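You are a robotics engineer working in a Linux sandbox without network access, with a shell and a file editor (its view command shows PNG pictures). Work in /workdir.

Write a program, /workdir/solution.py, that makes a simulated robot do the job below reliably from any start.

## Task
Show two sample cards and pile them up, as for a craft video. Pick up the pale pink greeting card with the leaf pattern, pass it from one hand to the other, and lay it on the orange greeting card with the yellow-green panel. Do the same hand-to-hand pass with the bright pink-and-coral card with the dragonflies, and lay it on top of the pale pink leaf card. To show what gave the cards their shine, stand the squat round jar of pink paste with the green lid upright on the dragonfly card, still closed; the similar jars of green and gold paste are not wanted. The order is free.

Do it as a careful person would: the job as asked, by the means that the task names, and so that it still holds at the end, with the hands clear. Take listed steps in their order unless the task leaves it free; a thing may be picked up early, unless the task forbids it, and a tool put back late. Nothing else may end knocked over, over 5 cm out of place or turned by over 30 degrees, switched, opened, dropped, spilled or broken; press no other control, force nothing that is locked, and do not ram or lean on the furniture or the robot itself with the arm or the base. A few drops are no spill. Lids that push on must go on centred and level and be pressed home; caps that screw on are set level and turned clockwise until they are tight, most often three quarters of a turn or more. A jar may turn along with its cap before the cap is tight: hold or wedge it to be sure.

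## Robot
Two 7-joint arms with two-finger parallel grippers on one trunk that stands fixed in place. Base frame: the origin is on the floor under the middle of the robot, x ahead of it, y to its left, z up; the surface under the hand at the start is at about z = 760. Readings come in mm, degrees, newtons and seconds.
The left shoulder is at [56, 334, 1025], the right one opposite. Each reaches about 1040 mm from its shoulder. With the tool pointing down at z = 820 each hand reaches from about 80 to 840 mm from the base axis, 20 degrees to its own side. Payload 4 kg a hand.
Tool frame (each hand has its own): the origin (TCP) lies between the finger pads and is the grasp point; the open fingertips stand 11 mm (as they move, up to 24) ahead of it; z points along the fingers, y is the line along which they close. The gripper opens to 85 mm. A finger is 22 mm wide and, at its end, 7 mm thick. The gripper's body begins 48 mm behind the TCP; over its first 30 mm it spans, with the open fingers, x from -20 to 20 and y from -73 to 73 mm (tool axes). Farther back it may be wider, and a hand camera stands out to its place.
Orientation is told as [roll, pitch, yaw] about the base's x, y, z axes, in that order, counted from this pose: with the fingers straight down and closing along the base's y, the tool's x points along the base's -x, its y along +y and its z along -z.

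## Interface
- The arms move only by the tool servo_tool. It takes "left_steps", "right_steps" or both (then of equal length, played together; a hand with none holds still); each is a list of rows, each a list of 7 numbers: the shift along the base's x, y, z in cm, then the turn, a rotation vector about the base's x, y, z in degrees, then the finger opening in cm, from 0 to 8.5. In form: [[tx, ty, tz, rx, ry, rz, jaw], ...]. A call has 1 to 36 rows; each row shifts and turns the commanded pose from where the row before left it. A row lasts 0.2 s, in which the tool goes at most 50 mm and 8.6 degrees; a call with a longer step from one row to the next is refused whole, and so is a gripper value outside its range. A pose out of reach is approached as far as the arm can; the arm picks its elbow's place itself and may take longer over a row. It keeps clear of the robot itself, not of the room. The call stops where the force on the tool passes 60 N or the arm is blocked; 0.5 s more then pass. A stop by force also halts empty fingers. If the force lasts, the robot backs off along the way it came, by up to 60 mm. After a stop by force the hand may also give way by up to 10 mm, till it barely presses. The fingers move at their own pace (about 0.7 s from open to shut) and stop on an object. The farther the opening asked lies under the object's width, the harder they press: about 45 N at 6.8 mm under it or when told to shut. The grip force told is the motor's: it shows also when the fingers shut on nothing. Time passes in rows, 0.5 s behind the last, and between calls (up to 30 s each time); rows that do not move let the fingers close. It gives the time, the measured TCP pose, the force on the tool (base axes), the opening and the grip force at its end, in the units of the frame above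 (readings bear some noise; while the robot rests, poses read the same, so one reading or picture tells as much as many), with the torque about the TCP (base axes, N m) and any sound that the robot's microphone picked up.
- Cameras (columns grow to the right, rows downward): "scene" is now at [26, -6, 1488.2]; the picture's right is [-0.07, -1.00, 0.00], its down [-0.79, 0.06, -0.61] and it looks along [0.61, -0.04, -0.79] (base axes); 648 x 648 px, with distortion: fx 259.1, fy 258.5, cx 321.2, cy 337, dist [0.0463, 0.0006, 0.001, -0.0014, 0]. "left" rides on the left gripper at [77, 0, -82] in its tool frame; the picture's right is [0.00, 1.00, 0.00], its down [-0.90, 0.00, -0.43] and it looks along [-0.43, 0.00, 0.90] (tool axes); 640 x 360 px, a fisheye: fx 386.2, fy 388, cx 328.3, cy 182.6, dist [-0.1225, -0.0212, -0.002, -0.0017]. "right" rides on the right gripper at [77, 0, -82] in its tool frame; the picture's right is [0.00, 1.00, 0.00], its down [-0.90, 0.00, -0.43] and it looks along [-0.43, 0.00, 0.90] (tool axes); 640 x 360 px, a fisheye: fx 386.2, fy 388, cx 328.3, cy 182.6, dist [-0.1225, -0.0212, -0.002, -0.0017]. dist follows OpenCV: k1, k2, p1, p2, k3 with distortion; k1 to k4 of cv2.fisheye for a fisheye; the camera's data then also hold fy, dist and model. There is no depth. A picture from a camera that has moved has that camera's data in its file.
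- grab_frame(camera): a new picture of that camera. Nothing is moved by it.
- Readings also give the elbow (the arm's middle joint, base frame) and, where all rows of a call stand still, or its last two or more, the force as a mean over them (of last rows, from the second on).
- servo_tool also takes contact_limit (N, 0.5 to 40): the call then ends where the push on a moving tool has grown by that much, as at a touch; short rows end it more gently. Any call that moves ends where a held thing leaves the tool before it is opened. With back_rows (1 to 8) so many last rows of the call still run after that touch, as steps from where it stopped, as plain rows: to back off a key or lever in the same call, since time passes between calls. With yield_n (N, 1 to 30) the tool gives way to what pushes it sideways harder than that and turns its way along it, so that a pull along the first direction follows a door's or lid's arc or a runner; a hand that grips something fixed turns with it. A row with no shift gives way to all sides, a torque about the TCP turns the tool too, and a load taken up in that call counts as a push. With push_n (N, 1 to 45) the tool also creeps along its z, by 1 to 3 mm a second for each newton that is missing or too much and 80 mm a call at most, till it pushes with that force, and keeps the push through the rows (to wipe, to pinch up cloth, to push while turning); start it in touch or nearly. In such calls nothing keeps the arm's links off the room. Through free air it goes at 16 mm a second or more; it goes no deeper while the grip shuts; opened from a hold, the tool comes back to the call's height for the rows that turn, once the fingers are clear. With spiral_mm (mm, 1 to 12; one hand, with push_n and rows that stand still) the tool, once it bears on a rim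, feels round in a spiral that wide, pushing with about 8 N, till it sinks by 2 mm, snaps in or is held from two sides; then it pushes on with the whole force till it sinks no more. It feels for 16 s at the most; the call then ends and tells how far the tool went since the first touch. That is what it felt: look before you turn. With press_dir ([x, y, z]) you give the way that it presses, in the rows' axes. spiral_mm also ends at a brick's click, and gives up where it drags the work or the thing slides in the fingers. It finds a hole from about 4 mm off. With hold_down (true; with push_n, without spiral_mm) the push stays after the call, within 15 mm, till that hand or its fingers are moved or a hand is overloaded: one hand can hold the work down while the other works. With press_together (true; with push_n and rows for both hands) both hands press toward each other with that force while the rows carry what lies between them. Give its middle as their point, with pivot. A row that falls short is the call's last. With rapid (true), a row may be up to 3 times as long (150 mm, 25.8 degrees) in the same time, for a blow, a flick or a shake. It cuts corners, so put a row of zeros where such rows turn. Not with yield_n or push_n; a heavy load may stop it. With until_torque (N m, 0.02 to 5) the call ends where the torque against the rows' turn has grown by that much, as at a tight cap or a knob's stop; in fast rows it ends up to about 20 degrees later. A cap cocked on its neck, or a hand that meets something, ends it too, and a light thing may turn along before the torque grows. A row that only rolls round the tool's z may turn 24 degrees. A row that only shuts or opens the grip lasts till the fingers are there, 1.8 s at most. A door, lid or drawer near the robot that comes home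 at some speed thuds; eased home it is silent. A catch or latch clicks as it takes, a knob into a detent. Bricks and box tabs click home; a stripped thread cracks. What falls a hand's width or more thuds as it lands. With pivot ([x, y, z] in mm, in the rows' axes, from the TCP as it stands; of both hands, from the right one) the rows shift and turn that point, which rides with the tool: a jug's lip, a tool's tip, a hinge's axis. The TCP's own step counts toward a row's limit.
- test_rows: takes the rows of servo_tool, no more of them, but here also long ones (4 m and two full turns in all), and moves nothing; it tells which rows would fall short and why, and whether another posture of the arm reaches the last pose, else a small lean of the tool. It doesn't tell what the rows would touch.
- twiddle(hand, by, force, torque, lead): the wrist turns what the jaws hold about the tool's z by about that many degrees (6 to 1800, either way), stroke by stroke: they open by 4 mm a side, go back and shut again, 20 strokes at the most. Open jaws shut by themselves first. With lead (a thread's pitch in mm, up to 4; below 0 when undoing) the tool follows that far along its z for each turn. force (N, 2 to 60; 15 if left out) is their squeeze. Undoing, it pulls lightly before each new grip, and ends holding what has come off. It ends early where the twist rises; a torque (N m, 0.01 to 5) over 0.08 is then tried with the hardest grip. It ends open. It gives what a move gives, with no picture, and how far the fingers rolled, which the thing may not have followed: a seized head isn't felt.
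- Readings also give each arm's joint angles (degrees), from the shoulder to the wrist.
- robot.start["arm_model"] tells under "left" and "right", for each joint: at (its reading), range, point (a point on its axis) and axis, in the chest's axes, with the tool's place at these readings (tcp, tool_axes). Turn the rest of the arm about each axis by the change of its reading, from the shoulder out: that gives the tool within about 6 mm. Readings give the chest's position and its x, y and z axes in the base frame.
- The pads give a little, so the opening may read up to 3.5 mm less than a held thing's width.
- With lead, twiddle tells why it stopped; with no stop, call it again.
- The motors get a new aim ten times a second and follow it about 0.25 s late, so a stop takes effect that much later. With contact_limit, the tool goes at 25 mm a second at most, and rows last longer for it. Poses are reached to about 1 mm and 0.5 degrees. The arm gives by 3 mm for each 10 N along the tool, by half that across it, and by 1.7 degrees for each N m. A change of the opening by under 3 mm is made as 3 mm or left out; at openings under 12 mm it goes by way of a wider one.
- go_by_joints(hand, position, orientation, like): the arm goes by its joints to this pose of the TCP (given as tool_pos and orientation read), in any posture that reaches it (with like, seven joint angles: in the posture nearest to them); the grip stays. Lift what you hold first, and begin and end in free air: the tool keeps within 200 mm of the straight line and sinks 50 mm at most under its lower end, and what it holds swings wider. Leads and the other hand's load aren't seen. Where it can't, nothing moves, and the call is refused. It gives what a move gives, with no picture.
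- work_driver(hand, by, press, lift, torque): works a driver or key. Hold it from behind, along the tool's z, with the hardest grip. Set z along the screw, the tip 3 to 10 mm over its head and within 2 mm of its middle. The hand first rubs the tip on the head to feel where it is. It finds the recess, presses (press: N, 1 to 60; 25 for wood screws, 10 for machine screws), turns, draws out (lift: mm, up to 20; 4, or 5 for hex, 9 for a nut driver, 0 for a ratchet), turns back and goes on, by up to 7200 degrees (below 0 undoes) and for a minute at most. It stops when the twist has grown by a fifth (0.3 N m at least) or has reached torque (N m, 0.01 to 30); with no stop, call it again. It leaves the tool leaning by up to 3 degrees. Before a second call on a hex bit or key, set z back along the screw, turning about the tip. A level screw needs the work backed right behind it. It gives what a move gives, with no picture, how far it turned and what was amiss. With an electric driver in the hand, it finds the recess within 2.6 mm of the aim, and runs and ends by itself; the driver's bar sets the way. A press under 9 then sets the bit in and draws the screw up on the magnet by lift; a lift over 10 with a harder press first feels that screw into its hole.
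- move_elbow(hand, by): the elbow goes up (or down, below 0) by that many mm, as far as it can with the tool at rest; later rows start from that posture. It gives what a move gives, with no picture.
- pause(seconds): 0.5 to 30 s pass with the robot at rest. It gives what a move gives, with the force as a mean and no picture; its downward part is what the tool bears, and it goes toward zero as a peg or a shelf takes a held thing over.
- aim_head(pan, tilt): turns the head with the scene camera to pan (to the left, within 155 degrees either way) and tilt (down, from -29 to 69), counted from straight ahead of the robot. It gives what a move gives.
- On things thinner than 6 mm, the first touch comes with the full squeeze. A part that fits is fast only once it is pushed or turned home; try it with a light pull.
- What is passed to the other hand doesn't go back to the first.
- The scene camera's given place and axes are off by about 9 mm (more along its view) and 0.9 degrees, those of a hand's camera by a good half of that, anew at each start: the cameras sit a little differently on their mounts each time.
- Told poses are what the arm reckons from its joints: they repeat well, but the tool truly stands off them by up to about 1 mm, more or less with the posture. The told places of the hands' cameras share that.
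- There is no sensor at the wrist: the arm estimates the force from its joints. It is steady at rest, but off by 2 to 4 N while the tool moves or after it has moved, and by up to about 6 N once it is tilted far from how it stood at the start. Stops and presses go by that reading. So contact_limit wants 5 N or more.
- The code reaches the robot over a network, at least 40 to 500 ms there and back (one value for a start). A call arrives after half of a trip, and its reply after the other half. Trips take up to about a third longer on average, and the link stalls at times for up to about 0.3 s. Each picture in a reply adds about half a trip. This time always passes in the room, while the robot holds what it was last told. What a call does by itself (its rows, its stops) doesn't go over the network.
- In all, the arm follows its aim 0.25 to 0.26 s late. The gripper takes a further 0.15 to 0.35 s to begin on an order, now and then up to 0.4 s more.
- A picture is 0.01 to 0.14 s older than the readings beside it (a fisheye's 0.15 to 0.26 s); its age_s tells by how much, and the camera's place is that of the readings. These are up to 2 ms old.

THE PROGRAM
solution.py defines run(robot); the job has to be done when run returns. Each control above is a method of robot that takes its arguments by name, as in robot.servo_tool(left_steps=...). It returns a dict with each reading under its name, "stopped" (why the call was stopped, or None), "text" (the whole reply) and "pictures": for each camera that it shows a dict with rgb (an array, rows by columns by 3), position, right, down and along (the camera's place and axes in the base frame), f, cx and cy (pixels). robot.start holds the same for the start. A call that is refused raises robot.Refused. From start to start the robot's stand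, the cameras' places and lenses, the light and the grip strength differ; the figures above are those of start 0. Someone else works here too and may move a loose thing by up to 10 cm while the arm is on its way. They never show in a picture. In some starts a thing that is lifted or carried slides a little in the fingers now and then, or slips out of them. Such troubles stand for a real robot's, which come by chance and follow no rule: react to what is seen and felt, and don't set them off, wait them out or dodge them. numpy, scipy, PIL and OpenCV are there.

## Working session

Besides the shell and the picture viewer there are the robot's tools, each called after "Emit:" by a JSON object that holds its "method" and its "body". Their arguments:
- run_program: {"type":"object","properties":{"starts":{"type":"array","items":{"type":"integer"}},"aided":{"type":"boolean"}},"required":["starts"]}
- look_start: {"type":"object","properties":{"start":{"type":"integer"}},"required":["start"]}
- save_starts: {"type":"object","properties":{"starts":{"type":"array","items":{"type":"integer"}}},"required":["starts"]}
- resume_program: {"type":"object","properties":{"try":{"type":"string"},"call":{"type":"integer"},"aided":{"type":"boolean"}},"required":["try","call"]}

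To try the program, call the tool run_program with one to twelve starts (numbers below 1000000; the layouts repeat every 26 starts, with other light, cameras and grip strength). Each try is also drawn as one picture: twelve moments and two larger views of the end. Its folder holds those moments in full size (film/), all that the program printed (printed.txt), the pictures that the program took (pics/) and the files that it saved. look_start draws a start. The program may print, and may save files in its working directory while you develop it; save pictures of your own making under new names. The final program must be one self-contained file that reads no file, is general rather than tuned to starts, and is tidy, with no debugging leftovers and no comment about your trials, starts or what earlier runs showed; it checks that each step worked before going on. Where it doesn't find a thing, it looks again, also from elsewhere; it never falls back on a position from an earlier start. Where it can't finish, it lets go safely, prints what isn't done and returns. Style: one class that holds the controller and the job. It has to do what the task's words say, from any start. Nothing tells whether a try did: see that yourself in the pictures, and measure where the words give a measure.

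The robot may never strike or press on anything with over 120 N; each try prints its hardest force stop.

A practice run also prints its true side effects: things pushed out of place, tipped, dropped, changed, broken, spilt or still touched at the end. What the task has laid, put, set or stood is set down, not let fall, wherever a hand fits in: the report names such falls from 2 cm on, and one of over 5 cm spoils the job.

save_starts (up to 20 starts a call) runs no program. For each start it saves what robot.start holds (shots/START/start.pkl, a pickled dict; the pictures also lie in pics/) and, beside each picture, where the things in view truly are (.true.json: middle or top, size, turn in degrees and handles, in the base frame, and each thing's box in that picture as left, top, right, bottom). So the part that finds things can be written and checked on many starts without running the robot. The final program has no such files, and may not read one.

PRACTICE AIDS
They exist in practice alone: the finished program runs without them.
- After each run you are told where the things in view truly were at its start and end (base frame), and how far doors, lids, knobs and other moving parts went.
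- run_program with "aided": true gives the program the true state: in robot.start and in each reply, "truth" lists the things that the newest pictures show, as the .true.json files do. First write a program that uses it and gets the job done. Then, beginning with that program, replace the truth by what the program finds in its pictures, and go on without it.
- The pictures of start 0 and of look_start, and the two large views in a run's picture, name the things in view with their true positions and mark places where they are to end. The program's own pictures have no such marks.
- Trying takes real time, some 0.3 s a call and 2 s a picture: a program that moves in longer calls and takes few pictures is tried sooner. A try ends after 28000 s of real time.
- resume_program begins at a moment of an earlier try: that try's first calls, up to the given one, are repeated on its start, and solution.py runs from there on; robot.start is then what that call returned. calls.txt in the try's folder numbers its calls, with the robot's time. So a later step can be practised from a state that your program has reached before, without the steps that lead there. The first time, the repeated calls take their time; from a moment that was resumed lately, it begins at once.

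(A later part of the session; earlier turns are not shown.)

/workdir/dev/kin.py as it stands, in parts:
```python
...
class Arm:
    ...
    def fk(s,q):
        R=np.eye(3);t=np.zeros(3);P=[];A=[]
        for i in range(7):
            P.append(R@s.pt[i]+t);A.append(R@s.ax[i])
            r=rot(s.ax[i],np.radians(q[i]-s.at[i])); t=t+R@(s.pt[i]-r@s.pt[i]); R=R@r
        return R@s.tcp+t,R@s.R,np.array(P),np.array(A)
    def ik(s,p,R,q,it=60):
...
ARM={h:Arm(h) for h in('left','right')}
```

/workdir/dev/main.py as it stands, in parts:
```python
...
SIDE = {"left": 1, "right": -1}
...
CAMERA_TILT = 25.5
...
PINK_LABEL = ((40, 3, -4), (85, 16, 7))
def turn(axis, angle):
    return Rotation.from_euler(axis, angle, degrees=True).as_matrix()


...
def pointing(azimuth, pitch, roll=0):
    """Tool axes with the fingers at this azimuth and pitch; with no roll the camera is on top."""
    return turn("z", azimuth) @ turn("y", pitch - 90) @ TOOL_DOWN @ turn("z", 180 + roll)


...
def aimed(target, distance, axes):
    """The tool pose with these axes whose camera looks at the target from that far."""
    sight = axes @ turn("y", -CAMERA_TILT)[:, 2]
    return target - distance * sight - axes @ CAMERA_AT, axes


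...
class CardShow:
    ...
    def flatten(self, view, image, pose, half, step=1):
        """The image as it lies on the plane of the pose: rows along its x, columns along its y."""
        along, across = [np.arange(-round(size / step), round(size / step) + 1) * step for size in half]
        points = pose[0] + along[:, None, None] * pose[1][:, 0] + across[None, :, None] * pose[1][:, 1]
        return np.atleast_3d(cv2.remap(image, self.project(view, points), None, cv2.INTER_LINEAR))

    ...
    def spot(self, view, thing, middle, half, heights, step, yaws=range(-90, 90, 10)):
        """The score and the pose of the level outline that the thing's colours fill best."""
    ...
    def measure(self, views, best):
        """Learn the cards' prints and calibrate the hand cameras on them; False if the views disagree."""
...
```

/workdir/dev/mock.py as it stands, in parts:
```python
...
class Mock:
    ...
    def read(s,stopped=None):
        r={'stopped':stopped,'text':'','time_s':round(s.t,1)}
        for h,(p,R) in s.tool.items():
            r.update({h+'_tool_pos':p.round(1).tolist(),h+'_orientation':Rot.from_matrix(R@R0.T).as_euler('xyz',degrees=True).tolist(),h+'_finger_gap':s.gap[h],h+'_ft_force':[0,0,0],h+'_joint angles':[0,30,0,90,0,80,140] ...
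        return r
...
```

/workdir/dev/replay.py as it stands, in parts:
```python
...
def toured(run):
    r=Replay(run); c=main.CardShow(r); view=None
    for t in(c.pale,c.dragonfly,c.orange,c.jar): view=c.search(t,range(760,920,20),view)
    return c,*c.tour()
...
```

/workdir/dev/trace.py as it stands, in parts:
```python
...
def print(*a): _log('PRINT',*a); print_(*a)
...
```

Emit:
{"method": "run_program", "body": {"starts": [54,6,4], "aided": true}}

```text
start 54: the program ran to its end; ended at 165 s after 91 calls; force stops 0; side effects: none; picture: runs/016_start54/film.png
truly, at the start (base frame, mm): pale pink greeting card middle [450.0, -100.0, 857.0], turned -90.0 degrees; orange greeting card middle [727.0, 62.0, 767.0], turned -111.0 degrees; dragonfly greeting card middle [483.0, 132.0, 847.0], turned -90.0 degrees; pink mousse jar middle [857.0, -59.0, 784.0], turned -88.0 degrees; dragonfly greeting card front middle [483.0, 132.0, 849.0], turned to -0.0 degrees (shut 0.0, open 178.0); pale pink greeting card front middle [450.0, -100.0, 859.0], turned to -0.0 degrees (shut 0.0, open 178.0); wooden card rack middle [480.0, 150.0, 803.0], turned -90.0 degrees; yellow blending tool middle [610.0, -205.0, 796.0], turned -90.0 degrees; gift box middle [480.0, -100.0, 808.0], turned -90.0 degrees; wooden stamp middle [585.0, -305.0, 772.0], turned -82.0 degrees; pink blending tool middle [680.0, -205.0, 796.0], turned -90.0 degrees; wooden stamp middle [650.0, -290.0, 772.0], turned -96.0 degrees; coral dye pad lid middle [656.0, -94.0, 778.0], turned -66.0 degrees; coral dye ink pad middle [656.0, -94.0, 773.0], turned -66.0 degrees; pink dye pad lid middle [639.0, -57.0, 778.0], turned -66.0 degrees; pink dye ink pad middle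 [639.0, -57.0, 773.0], turned -66.0 degrees
truly, at the end (base frame, mm): pale pink greeting card middle [733.0, 75.0, 769.0], turned -109.0 degrees; dragonfly greeting card middle [731.0, 61.0, 772.0], turned -108.0 degrees; pink mousse jar middle [728.0, 61.0, 792.0], turned -88.0 degrees; pink blending tool middle [680.0, -205.0, 796.0], turned -90.0 degrees; yellow blending tool middle [610.0, -205.0, 796.0], turned -90.0 degrees; white blending tool middle [750.0, -202.0, 796.0], turned -90.0 degrees; coral dye pad lid middle [656.0, -94.0, 778.0], turned -66.0 degrees; wooden stamp middle [650.0, -290.0, 772.0], turned -96.0 degrees; wooden card rack middle [480.0, 150.0, 803.0], turned -90.0 degrees; coral dye ink pad middle [656.0, -94.0, 773.0], turned -66.0 degrees; yellow pigment pad lid middle [770.0, -68.0, 815.0], turned -119.0 degrees; wooden stamp middle [585.0, -305.0, 772.0], turned -82.0 degrees; punch lever middle [799.0, -290.0, 807.0], turned to -0.0 degrees (shut 0.0, open 15.0); yellow pigment ink pad middle [770.0, -68.0, 809.0], turned -119.0 degrees; pink dye pad lid middle [639.0, -57.0, 778.0], turned -66.0 degrees; pink dye ink pad middle [639.0, -57.0, 773.0], turned -66.0 degrees
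truly, parts that move: dragonfly greeting card front turns from 0 (shut) to 178 (open) degrees: -0 at the start, -0 to -0 on the way, -0 at the end; pale pink greeting card front turns from 0 (shut) to 178 (open) degrees: -0 at the start, -0 to -0 on the way, -0 at the end; leaf folder flap turns from 0 (shut) to 178 (open) degrees: -0 at the start, -0 to -0 on the way, -0 at the end; flower folder flap turns from 0 (shut) to 178 (open) degrees: -0 at the start, -0 to -0 on the way, -0 at the end; orange card flap turns from 0 (shut) to 178 (open) degrees: -0 at the start, -0 to -0 on the way, -0 at the end; punch lever turns from 0 (shut) to 15 (open) degrees: -0 at the start, -0 to -0 on the way, -0 at the end
Done: both cards are passed and piled up, and the jar stands on top.

start 6: the program ran to its end; ended at 233 s after 134 calls; force stops 0; side effects: none; picture: runs/016_start6/film.png
truly, at the start (base frame, mm): pale pink greeting card middle [500.0, -50.0, 857.0], turned -90.0 degrees; orange greeting card middle [777.0, 112.0, 767.0], turned -111.0 degrees; dragonfly greeting card middle [533.0, 182.0, 847.0], turned -90.0 degrees; pink mousse jar middle [907.0, -9.0, 784.0], turned -88.0 degrees; pale pink greeting card front middle [500.0, -50.0, 859.0], turned to -0.0 degrees (shut 0.0, open 178.0); dragonfly greeting card front middle [533.0, 182.0, 849.0], turned to -0.0 degrees (shut 0.0, open 178.0); gift box middle [530.0, -50.0, 808.0], turned -90.0 degrees; yellow blending tool middle [660.0, -155.0, 796.0], turned -90.0 degrees; wooden card rack middle [530.0, 200.0, 803.0], turned -90.0 degrees; wooden stamp middle [635.0, -255.0, 772.0], turned -82.0 degrees; pink blending tool middle [730.0, -155.0, 796.0], turned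 -90.0 degrees; wooden stamp middle [700.0, -240.0, 772.0], turned -96.0 degrees; coral dye pad lid middle [706.0, -44.0, 778.0], turned -66.0 degrees; coral dye ink pad middle [706.0, -44.0, 773.0], turned -66.0 degrees; pink dye pad lid middle [689.0, -7.0, 778.0], turned -66.0 degrees; pink dye ink pad middle [689.0, -7.0, 773.0], turned -66.0 degrees
truly, at the end (base frame, mm): pale pink greeting card middle [780.0, 123.0, 769.0], turned -108.0 degrees; orange greeting card middle [777.0, 112.0, 767.0], turned -111.0 degrees; dragonfly greeting card middle [778.0, 115.0, 772.0], turned -109.0 degrees; pink mousse jar middle [778.0, 116.0, 792.0], turned -85.0 degrees; yellow blending tool middle [660.0, -155.0, 796.0], turned -90.0 degrees; wooden card rack middle [530.0, 200.0, 803.0], turned -90.0 degrees; pink blending tool middle [730.0, -155.0, 796.0], turned -90.0 degrees; wooden stamp middle [635.0, -255.0, 772.0], turned -82.0 degrees; wooden stamp middle [700.0, -240.0, 772.0], turned -96.0 degrees; white blending tool middle [800.0, -152.0, 796.0], turned -90.0 degrees; coral dye pad lid middle [706.0, -44.0, 778.0], turned -66.0 degrees; punch lever middle [849.0, -240.0, 807.0], turned to -0.0 degrees (shut 0.0, open 15.0); gift box middle [530.0, -50.0, 809.0], turned -90.0 degrees; coral dye ink pad middle [706.0, -44.0, 773.0], turned -66.0 degrees; pink dye pad lid middle [689.0, -7.0, 778.0], turned -66.0 degrees; pink dye ink pad middle [689.0, -7.0, 773.0], turned -66.0 degrees
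truly, parts that move: pale pink greeting card front turns from 0 (shut) to 178 (open) degrees: -0 at the start, -0 to -0 on the way, -0 at the end; dragonfly greeting card front turns from 0 (shut) to 178 (open) degrees: -0 at the start, -0 to -0 on the way, -0 at the end; leaf folder flap turns from 0 (shut) to 178 (open) degrees: -0 at the start, -0 to -0 on the way, -0 at the end; orange card flap turns from 0 (shut) to 178 (open) degrees: -0 at the start, -0 to -0 on the way, -0 at the end; flower folder flap turns from 0 (shut) to 178 (open) degrees: -0 at the start, -0 to -0 on the way, -0 at the end; punch lever turns from 0 (shut) to 15 (open) degrees: -0 at the start, -0 to -0 on the way, -0 at the end
Done: both cards are passed and piled up, and the jar stands on top.

start 4: the program ran to its end; ended at 152 s after 88 calls; force stops 0; side effects: none; picture: runs/016_start4/film.png
truly, at the start (base frame, mm): pale pink greeting card middle [450.0, -150.0, 857.0], turned -90.0 degrees; orange greeting card middle [727.0, 12.0, 767.0], turned -111.0 degrees; dragonfly greeting card middle [483.0, 82.0, 847.0], turned -90.0 degrees; pink mousse jar middle [857.0, -109.0, 784.0], turned -88.0 degrees; dragonfly greeting card front middle [483.0, 82.0, 849.0], turned to -0.0 degrees (shut 0.0, open 178.0); pale pink greeting card front middle [450.0, -150.0, 859.0], turned to -0.0 degrees (shut 0.0, open 178.0); wooden card rack middle [480.0, 100.0, 803.0], turned -90.0 degrees; gift box middle [480.0, -150.0, 808.0], turned -90.0 degrees; yellow blending tool middle [610.0, -255.0, 796.0], turned -90.0 degrees; wooden stamp middle [585.0, -355.0, 772.0], turned -82.0 degrees; pink blending tool middle [680.0, -255.0, 796.0], turned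 -90.0 degrees; wooden stamp middle [650.0, -340.0, 772.0], turned -96.0 degrees; coral dye pad lid middle [656.0, -144.0, 778.0], turned -66.0 degrees; coral dye ink pad middle [656.0, -144.0, 773.0], turned -66.0 degrees; pink dye pad lid middle [639.0, -107.0, 778.0], turned -66.0 degrees; pink dye ink pad middle [639.0, -107.0, 773.0], turned -66.0 degrees
truly, at the end (base frame, mm): pale pink greeting card middle [733.0, 26.0, 769.0], turned -108.0 degrees; orange greeting card middle [727.0, 12.0, 767.0], turned -111.0 degrees; dragonfly greeting card middle [730.0, 17.0, 772.0], turned -108.0 degrees; pink mousse jar middle [728.0, 17.0, 792.0], turned -88.0 degrees; pink blending tool middle [680.0, -255.0, 796.0], turned -90.0 degrees; yellow blending tool middle [610.0, -255.0, 796.0], turned -90.0 degrees; coral dye pad lid middle [656.0, -144.0, 778.0], turned -66.0 degrees; yellow pigment pad lid middle [769.0, -118.0, 815.0], turned -119.0 degrees; white blending tool middle [750.0, -252.0, 796.0], turned -90.0 degrees; pink dye pad lid middle [639.0, -107.0, 778.0], turned -66.0 degrees; yellow pigment ink pad middle [769.0, -118.0, 809.0], turned -119.0 degrees; pink dye ink pad middle [639.0, -107.0, 773.0], turned -66.0 degrees; red pigment pad lid middle [770.0, -116.0, 797.0], turned -114.0 degrees; red pigment ink pad middle [770.0, -116.0, 791.0], turned -114.0 degrees; green pigment pad lid middle [768.0, -113.0, 779.0], turned -112.0 degrees; wooden stamp middle [650.0, -340.0, 772.0], turned -96.0 degrees
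truly, parts that move: dragonfly greeting card front turns from 0 (shut) to 178 (open) degrees: -0 at the start, -0 to -0 on the way, -0 at the end; pale pink greeting card front turns from 0 (shut) to 178 (open) degrees: -0 at the start, -0 to -0 on the way, -0 at the end; leaf folder flap turns from 0 (shut) to 178 (open) degrees: -0 at the start, -0 to -0 on the way, -0 at the end; orange card flap turns from 0 (shut) to 178 (open) degrees: -0 at the start, -0 to -0 on the way, -0 at the end; flower folder flap turns from 0 (shut) to 178 (open) degrees: -0 at the start, -0 to -0 on the way, -0 at the end
Done: both cards are passed and piled up, and the jar stands on top.
```

```bash
cd /workdir; python3 dev/summ.py 016 | cut -c1-220
```

```text
016_start4 rms 0.48 F 5 marg [123, 51, 91, 10, 62, 15, 5] P[1,15,-18] D[1,6,-18] J[-1,5,2] | p:0,0,0,0n14 p:0,-1,0,0n13 p:-1,-3,0,1n18 d:1,0,0,0n10 p:1,0,0,1n17 d:0,0,0,0n10 d:-1,-4,0,0n10
016_start54 rms 0.85 F 5 marg [130, 51, 105, 7, 63, 19, 5] P[1,14,-19] D[4,0,-18] J[1,-1,2] | p:-1,4,0,0n11 p:2,-6,-3,0n15 p:0,-3,0,1n19 d:1,2,0,1n12 p:-4,2,0,2n19 d:-6,0,2,-1n11 d:0,-12,0,1n13
016_start6 rms 0.56 F 5 marg [115, 40, 123, -1, 63, 9, -1] P[-1,11,-18] D[0,3,-19] J[0,4,5] | p:0,1,0,0n16 p:-1,-1,-1,0n15 p:-2,-3,0,0n19 d:0,1,0,0n12 p:1,1,0,1n18 d:1,9,-6,4n13 d:-1,-3,0,0n12
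      #37 servo 72.4 R[713,-28,991] g33.2 F1  NOTE right hand out of reach, approached as far as the arm can: row 5 (row 5: joint 7 at its end (1 is at the shoulder); short by 6.0 mm and 1.0 degrees)
      #80 test right hand would fall short: row 2, 3 (row 2: joint 4 at its end (1 is at the shoulder); short by 16.0 mm and 0.0 degrees; no clear posture reaches th
      #88 servo 157.1 R[913,3,842] g55.3 F1 STOP stopped in row 5 (right hand): the held thing left the tool; the commanded pose is now the measured one
      #92 test right hand would fall short: row 2, 3 (row 2: joint 4 at its end (1 is at the shoulder); short by 16.0 mm and 0.0 degrees; no clear posture reaches th
      #100 servo 174.7 R[915,10,841] g68.3 F2  NOTE right hand out of reach, approached as far as the arm can: row 6 (row 6: joint 4 at its end (1 is at the shoulder); short by 14.0 mm and 0.0 degrees)
      #105 test right hand would fall short: row 2, 3 (row 2: joint 4 at its end (1 is at the shoulder); short by 48.0 mm and 0.0 degrees; no clear posture reaches th
      #106 test right hand would fall short: row 2, 3 (row 2: joint 4 at its end (1 is at the shoulder); short by 9.0 mm and 0.0 degrees; no clear posture reaches the
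      #114 servo 196.8 R[916,50,841] g68.3 F1  NOTE right hand out of reach, approached as far as the arm can: row 7 (row 7: joint 4 at its end (1 is at the shoulder); short by 8.0 mm and 0.0 degrees)
      #119 test right hand would fall short: row 2, 3 (row 2: joint 4 at its end (1 is at the shoulder); short by 94.0 mm and 0.0 degrees; no clear posture reaches th
      #120 test right hand would fall short: row 2, 3 (row 2: joint 4 at its end (1 is at the shoulder); short by 46.0 mm and 0.0 degrees; no clear posture reaches th
      #121 test right hand would fall short: row 2, 3 (row 2: joint 4 at its end (1 is at the shoulder); short by 14.0 mm and 0.0 degrees; no clear posture reaches th
```

```bash
cd /workdir; sed -n '/== stand_jar/,$p' runs/016_start6/log.txt | grep -v "match \|test \|spot" | sed 's/ P\[.*D\[/ D[/; s/; the commanded.*//' | cut -c1-190; sed -n '/== hand_over pale/,/== put_down/p' runs/016_start6/log.txt | grep servo | cut -c1-150;  grep -E "q\[[^]]*,1[34][0-9]," runs/016_start6/log.txt | cut -c1-150
```

```text
== stand_jar
#75 servo 140.9 R[649,-200,1000] g85.2 F1 q[18,28,8,81,-4,51,0] 
== take_jar right
#77 servo 143.6 R[794,-18,930] g85.2 F1 q[31,52,11,57,-2,38,-13] 
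#78 pic right D[778, 114, 772]y-19t1 J[907, -9, 784]y2t0
#79 servo 145.6 R[793,-19,930] g85.2 F1 q[31,52,11,58,-2,38,-13] 
#82 servo 147.1 R[828,-25,926] g85.2 F1 q[29,54,12,55,-1,34,-13] 
#83 pic right D[778, 114, 772]y-19t1 J[907, -9, 784]y2t0
#84 servo 149.5 R[876,-15,849] g85.2 F1 q[27,67,10,41,-2,35,-12] 
#85 pic right D[778, 114, 772]y-19t1 J[907, -9, 784]y2t0
#86 servo 153.5 R[907,-8,801] g85.2 F1 q[25,78,11,25,-3,40,-13] 
#87 servo 155.4 R[907,-8,802] g68.3 F2 q[25,78,11,25,-3,40,-13] 
== carry_jar right
#88 servo 157.1 R[913,3,842] g55.3 F1 q[25,80,11,13,-3,50,-13] STOP stopped in row 5 (right hand): the held thing left the tool
== set_down_jar right
#89 servo 159.0 R[913,4,842] g85.2 F1 q[25,80,11,13,-3,51,-13] 
#90 servo 161.5 R[835,-14,983] g85.2 F2 q[29,53,11,46,-1,44,-12] 
#91 pic right D[778, 114, 772]y-19t1 J[908, -11, 784]y4t0
== take_jar right
#94 servo 163.9 R[828,-26,925] g85.2 F2 q[29,54,11,55,-1,34,-13] 
#95 pic right D[778, 114, 772]y-19t1 J[908, -11, 784]y4t0
#96 servo 166.6 R[877,-17,848] g85.2 F0 q[26,67,10,41,-2,35,-12] 
#97 pic right D[778, 114, 772]y-19t1 J[908, -11, 784]y4t0
#98 servo 170.6 R[908,-11,802] g85.2 F2 q[25,78,10,25,-2,40,-12] 
#99 servo 172.4 R[908,-11,802] g68.3 F2 q[25,78,10,25,-2,40,-12] 
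== carry_jar right
#100 servo 174.7 R[915,10,841] g68.3 F2 q[24,84,14,2,-6,56,-14]  NOTE right hand out of reach, approached as far as the arm can: row 6 (row 6: joint 4 at its end (1 is at the shoulder); shor
== set_down_jar right
#101 servo 178.6 R[915,11,802] g68.3 F2 q[25,85,16,8,-7,50,-14] STOP stopped in row 16 (right hand): the force on the tool changed by as much as was asked
#102 servo 180.3 R[915,10,802] g84.8 F1 q[25,84,15,9,-7,50,-14] 
#103 servo 183.0 R[836,-7,983] g84.8 F1 q[30,55,14,43,-5,45,-11] 
#104 pic right D[778, 114, 772]y-19t1 J[916, 10, 784]y4t0
== take_jar right
#108 servo 185.8 R[830,-8,920] g84.8 F1 q[33,55,16,59,-4,27,-14] 
#109 pic right D[778, 114, 772]y-19t1 J[916, 10, 784]y4t0
#110 servo 188.3 R[882,3,846] g84.8 F1 q[30,68,15,43,-5,29,-14] 
#111 pic right D[778, 114, 772]y-19t1 J[916, 10, 784]y4t0
#112 servo 192.2 R[915,9,802] g84.8 F1 q[27,78,15,26,-5,35,-14] 
#113 servo 194.1 R[915,10,803] g68.3 F2 q[27,78,14,26,-5,35,-14] 
== carry_jar right
#114 servo 196.8 R[916,50,841] g68.3 F1 q[27,86,19,1,-7,53,-18]  NOTE right hand out of reach, approached as far as the arm can: row 7 (row 7: joint 4 at its end (1 is at the shoulder); shor
== set_down_jar right
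#115 servo 200.9 R[917,50,802] g68.3 F2 q[28,86,19,8,-7,45,-19] STOP stopped in row 17 (right hand): the force on the tool changed by as much as was asked
#116 servo 202.6 R[917,50,802] g84.8 F1 q[28,86,19,9,-7,45,-19] 
#117 servo 205.3 R[831,31,978] g84.8 F1 q[35,55,18,48,-5,38,-15] 
#118 pic right D[778, 114, 772]y-19t1 J[917, 50, 784]y4t0
== take_jar right
#123 servo 208.4 R[824,31,913] g84.8 F1 q[39,56,21,60,-4,21,-19] 
#124 pic right D[778, 114, 772]y-19t1 J[917, 50, 784]y4t0
#125 servo 210.7 R[881,43,844] g84.8 F1 q[34,70,19,43,-5,25,-18] 
#126 pic right D[778, 114, 772]y-19t1 J[917, 50, 784]y4t0
#127 servo 214.6 R[918,51,802] g84.8 F1 q[31,81,20,23,-5,33,-20] 
#128 servo 216.5 R[918,51,802] g68.0 F2 q[31,81,20,22,-5,33,-21] 
== carry_jar right
#129 servo 221.2 R[777,115,841] g68.0 F0 q[50,64,28,60,-2,18,-33] 
== set_down_jar right
#130 servo 224.8 R[778,116,810] g68.0 F2 q[50,67,28,60,-2,16,-34] STOP stopped in row 15 (right hand): the force on the tool changed by as much as was asked
#131 servo 226.6 R[778,115,810] g85.2 F1 q[50,67,28,60,-2,16,-34] 
#132 servo 229.3 R[686,96,979] g85.2 F1 q[60,44,33,77,1,23,-33] 
#133 pic right D[778, 115, 772]y-19t1 J[778, 116, 792]y5t1
#134 servo 232.7 R[650,-200,1000] g85.2 F1 q[20,29,13,81,-8,51,3] 
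PRINT Done: both cards are passed and piled up, and the jar stands on top.
#28 servo 52.9 L[593,161,1060] g33.2 F2 q[4,43,24,66,-62,101,-142] R[422,-102,898] g2.4 F1 q[-14,67,0,134,-93,91,-70] 
#29 servo 55.6 R[538,-45,949] g2.4 F2 q[-5,56,-6,122,-110,84,-90] 
#31 servo 58.4 L[557,132,949] g33.2 F4 q[-6,56,10,117,-102,96,-98] 
#32 servo 60.5 L[590,54,949] g33.2 F3 q[2,56,5,113,-112,90,-101] 
#33 servo 62.4 L[590,54,949] g2.4 F2 q[2,56,5,113,-112,90,-102] 
#34 servo 64.3 R[537,-44,949] g33.2 F2 q[-5,56,-6,122,-110,84,-91] 
#35 servo 67.2 R[594,-160,1059] g33.2 F1 q[-3,41,9,66,-54,95,-145] 
#36 servo 69.8 L[706,256,928] g2.4 F3 q[-15,68,14,72,-94,98,-129] 
#37 servo 72.4 R[713,-28,991] g33.2 F1 q[22,62,52,36,-83,98,-176]  NOTE right hand out of reach, approached as far as the arm can: row 5 (row 5: joint
#40 servo 75.5 L[766,183,852] g2.4 F3 q[-1,70,23,54,-83,83,-132] 
#25 servo 48.4 R[422,-101,858] g33.2 F2 q[-14,73,0,130,-93,91,-66] 
#27 servo 50.8 R[422,-102,858] g2.4 F2 q[-14,73,0,130,-93,91,-66] 
#28 servo 52.9 L[593,161,1060] g33.2 F2 q[4,43,24,66,-62,101,-142] R[422,-102,898] g2.4 F1 q[-14,67,0,134,-93,91,-70] 
```

```bash
cd /workdir/dev; cat > t_watch.py <<'E'
from kin import *
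from main import *
def track(h,q,pose):
    A=ARM[h]; p0,R0,_,_=A.fk(q); rv=Rot.from_matrix(pose[1]@R0.T).as_rotvec(); ok=True
    for t in np.linspace(0,1,15)[1:]:
        q,ok=A.ik(p0+(pose[0]-p0)*t,Rot.from_rotvec(rv*t).as_matrix()@R0,q)
    return q,ok
for az in(55,45,35):
  for roll in(130,118,100,90):
    out=[]
    for h,q0 in(('right',[-3,41,9,66,-54,95,-145]),('left',[-2,42,10,66,-55,96,-145])):
        s=SIDE[h]
        for pile in([777,112,818],[727,12,818]):
            pose=aimed(np.array(pile,float),330,pointing(-az*s,45,roll*s)@turn('y',CAMERA_TILT))
            q,ok=track(h,np.array(q0,float),pose); out.append('%s%s%s'%(h[0],q.round().astype(int)[[3,5,6]].tolist(),'' if ok else 'X'))
    print(az,roll,*out,pose[0].round())
E
python3 t_watch.py
```

```text
55 130 r[29, 89, -175]X r[56, 83, -159] l[35, 98, -157] l[56, 85, -156] [667. 143. 991.]
55 118 r[34, 93, -175]X r[57, 84, -165] l[33, 99, -166] l[57, 86, -163] [668. 149. 987.]
55 100 r[44, 96, -175]X r[62, 84, -174] l[38, 101, -175]X l[62, 86, -172] [667. 157. 980.]
55 90 r[51, 94, -175]X r[66, 88, -175]X l[43, 107, -175]X l[66, 88, -175]X [665. 161. 976.]
45 130 r[51, 77, -175]X r[70, 72, -163] l[56, 85, -158] l[71, 74, -161] [645. 131. 991.]
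45 118 r[56, 82, -175]X r[73, 72, -168] l[57, 86, -164] l[73, 74, -165] [645. 137. 987.]
45 100 r[65, 87, -175]X r[79, 72, -174] l[62, 86, -173] l[79, 74, -172] [642. 144. 980.]
45 90 r[71, 84, -175]X r[84, 73, -175]X l[66, 89, -175]X l[83, 73, -175] [640. 148. 976.]
35 130 r[64, 75, -175]X r[81, 61, -170] l[70, 74, -162] l[82, 63, -167] [626. 115. 991.]
35 118 r[70, 79, -175]X r[85, 61, -173] l[73, 74, -166] l[86, 63, -170] [625. 121. 987.]
35 100 r[79, 76, -175]X r[93, 59, -175] l[79, 74, -173] l[93, 62, -173] [621. 128. 980.]
35 90 r[85, 70, -175]X r[97, 60, -175]X l[83, 74, -175]X l[97, 61, -174] [618. 130. 976.]
```

```bash
cd /workdir/dev; python3 - <<'E'
s=open('t_watch.py').read()
s=s.replace("for az in(55,45,35):\n  for roll in(130,118,100,90):","for az,pitch in((55,45),(55,38),(45,45),(45,38),(65,40)):\n  for roll in(130,145,160):").replace("pointing(-az*s,45,","pointing(-az*s,pitch,").replace("print(az,roll","print(az,pitch,roll")
exec(s)
E
```

```text
55 45 130 r[29, 89, -175]X r[56, 83, -159] l[35, 98, -157] l[56, 85, -156] [667. 143. 991.]
55 45 145 r[28, 88, -166] r[57, 80, -150] l[39, 93, -144] l[58, 81, -147] [664. 136. 995.]
55 45 160 r[32, 84, -155] r[60, 75, -141] l[47, 85, -132] l[62, 75, -138] [659. 129. 998.]
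55 38 130 r[51, 76, -160] r[68, 76, -146] l[49, 90, -145] l[68, 78, -144] [656. 160. 973.]
55 38 145 r[51, 73, -151] r[70, 71, -138] l[54, 84, -133] l[71, 73, -135] [652. 153. 977.]
55 38 160 r[55, 68, -142] r[74, 64, -129] l[61, 76, -121] l[75, 65, -126] [647. 146. 981.]
45 45 130 r[51, 77, -175]X r[70, 72, -163] l[56, 85, -158] l[71, 74, -161] [645. 131. 991.]
45 45 145 r[47, 76, -171] r[69, 70, -157] l[57, 81, -148] l[70, 71, -154] [643. 123. 995.]
45 45 160 r[46, 74, -163] r[70, 66, -150] l[60, 76, -139] l[71, 67, -147] [640. 116. 998.]
45 38 130 r[67, 63, -162] r[83, 64, -149] l[68, 78, -145] l[83, 66, -147] [631. 145. 973.]
45 38 145 r[66, 61, -157] r[83, 60, -144] l[70, 72, -136] l[83, 62, -141] [629. 138. 977.]
45 38 160 r[66, 58, -151] r[84, 54, -138] l[74, 65, -127] l[85, 56, -135] [625. 130. 981.]
65 40 130 r[6, 100, -172] r[46, 91, -149] l[2, 114, -161]X l[46, 92, -147] [685. 165. 978.]
65 40 145 r[19, 93, -155] r[51, 85, -137] l[24, 101, -137] l[51, 86, -135] [680. 159. 983.]
65 40 160 r[31, 85, -140] r[58, 77, -126] l[39, 90, -120] l[58, 78, -123] [674. 153. 986.]
```

```bash
cd /workdir; for f in runs/01[1256]_*/log.txt; do echo -n "$(echo $f | cut -d/ -f2) "; grep -m2 "spot jar" $f | awk '{printf "%s %s %s %s | ",$6,$7,$8,$9}'; grep -m1 "spot ink" $f | awk '{printf "%s %s %s\n",$4,$5,$6}'; done; cat > dev/t_label.py <<'E'
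import sys,glob; sys.path.insert(0,'/workdir/dev')
from replay import *
from main import *
ims=[]
for run in sys.argv[1:]:
    c,views,best=toured(run); c.measure(views,best); v=best[c.orange.name]
    x,y,z=c.jar.pose[0]; score,pose=c.spot(v,c.jar,(x,y),(130,130),[z],1.5)
    print(run,v.camera,round(score,2),pose[0].round(),c.flatten(v,cv2.inRange(v.lab,*PINK_LABEL),pose,(22,22)).mean()/255)
    ims.append((np.clip(cv2.cvtColor(v.lab,cv2.COLOR_Lab2RGB),0,1)*255).astype(np.uint8))
Image.fromarray(np.hstack(ims)).save('/workdir/tmp/m.png')
E
python3 dev/t_label.py 016_start6 015_start3
```

```text
011_start13 0.64 (831.1 -126.9 820.0 | 0.61 (855.4 -108.8 805.4 | 0.36 (772.9 -126.9
011_start15 0.77 (813.2 -48.8 800.0 | 0.38 (856.0 -57.8 804.6 | 0.36 (760.8 -54.7
011_start25 0.67 (845.4 -64.5 820.0 | 0.84 (855.2 -57.0 805.0 | 0.36 (772.5 -74.3
012_start10 0.71 (868.8 -107.6 780.0 | 0.56 (856.1 -109.6 805.5 | 0.35 (773.2 -128.2
012_start16 0.72 (822.3 -52.9 840.0 | 0.79 (856.0 -56.7 804.6 | 0.32 (763.7 -53.8
012_start17 0.67 (861.8 -59.1 800.0 | 0.80 (857.8 -57.5 805.8 | 0.35 (766.0 -55.4
012_start18 0.71 (812.7 -59.6 840.0 | 0.79 (855.4 -57.5 805.8 | 0.38 (772.5 -74.8
012_start19 0.77 (846.9 -57.3 820.0 | 0.82 (856.6 -57.7 805.2 | 0.36 (766.3 -53.4
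012_start20 0.76 (826.4 -67.8 800.0 | 0.47 (855.9 -57.2 805.8 | 0.35 (774.1 -75.1
012_start21 0.70 (829.8 -72.0 820.0 | 0.71 (855.3 -57.8 804.8 | 0.34 (775.0 -76.0
012_start22 0.68 (840.1 -60.6 820.0 | 0.81 (855.8 -58.6 806.2 | 0.37 (772.1 -76.6
015_start10 0.73 (869.2 -107.2 780.0 | 0.56 (856.7 -110.6 806.2 | 0.35 (775.7 -129.4
015_start12 0.72 (908.6 7.3 820.0 | 0.81 (905.9 -6.7 805.1 | 0.34 (822.4 -25.0
015_start22 0.68 (840.1 -60.6 820.0 | 0.80 (855.7 -58.3 805.8 | 0.37 (772.5 -76.6
015_start3 0.65 (896.4 6.9 800.0 | 0.84 (906.3 -6.8 805.5 | 0.35 (817.2 -21.5
015_start54 0.74 (826.9 -55.9 820.0 | 0.79 (854.0 -55.1 803.1 | 0.35 (764.4 -68.4
016_start4 0.77 (832.6 -87.6 840.0 | 0.82 (854.9 -107.1 806.4 | 0.35 (769.7 -123.5
016_start54 0.74 (826.9 -55.9 820.0 | 0.77 (853.4 -53.5 803.4 | 0.34 (773.0 -73.1
016_start6 0.61 (864.4 -3.1 800.0 | 0.37 (905.2 -7.8 806.2 | 0.35 (810.7 -5.5
016_start6 left 0.37 [905.  -8. 806.] 0.017200677801984993
015_start3 left 0.84 [906.  -7. 805.] 0.11439941902687001
```

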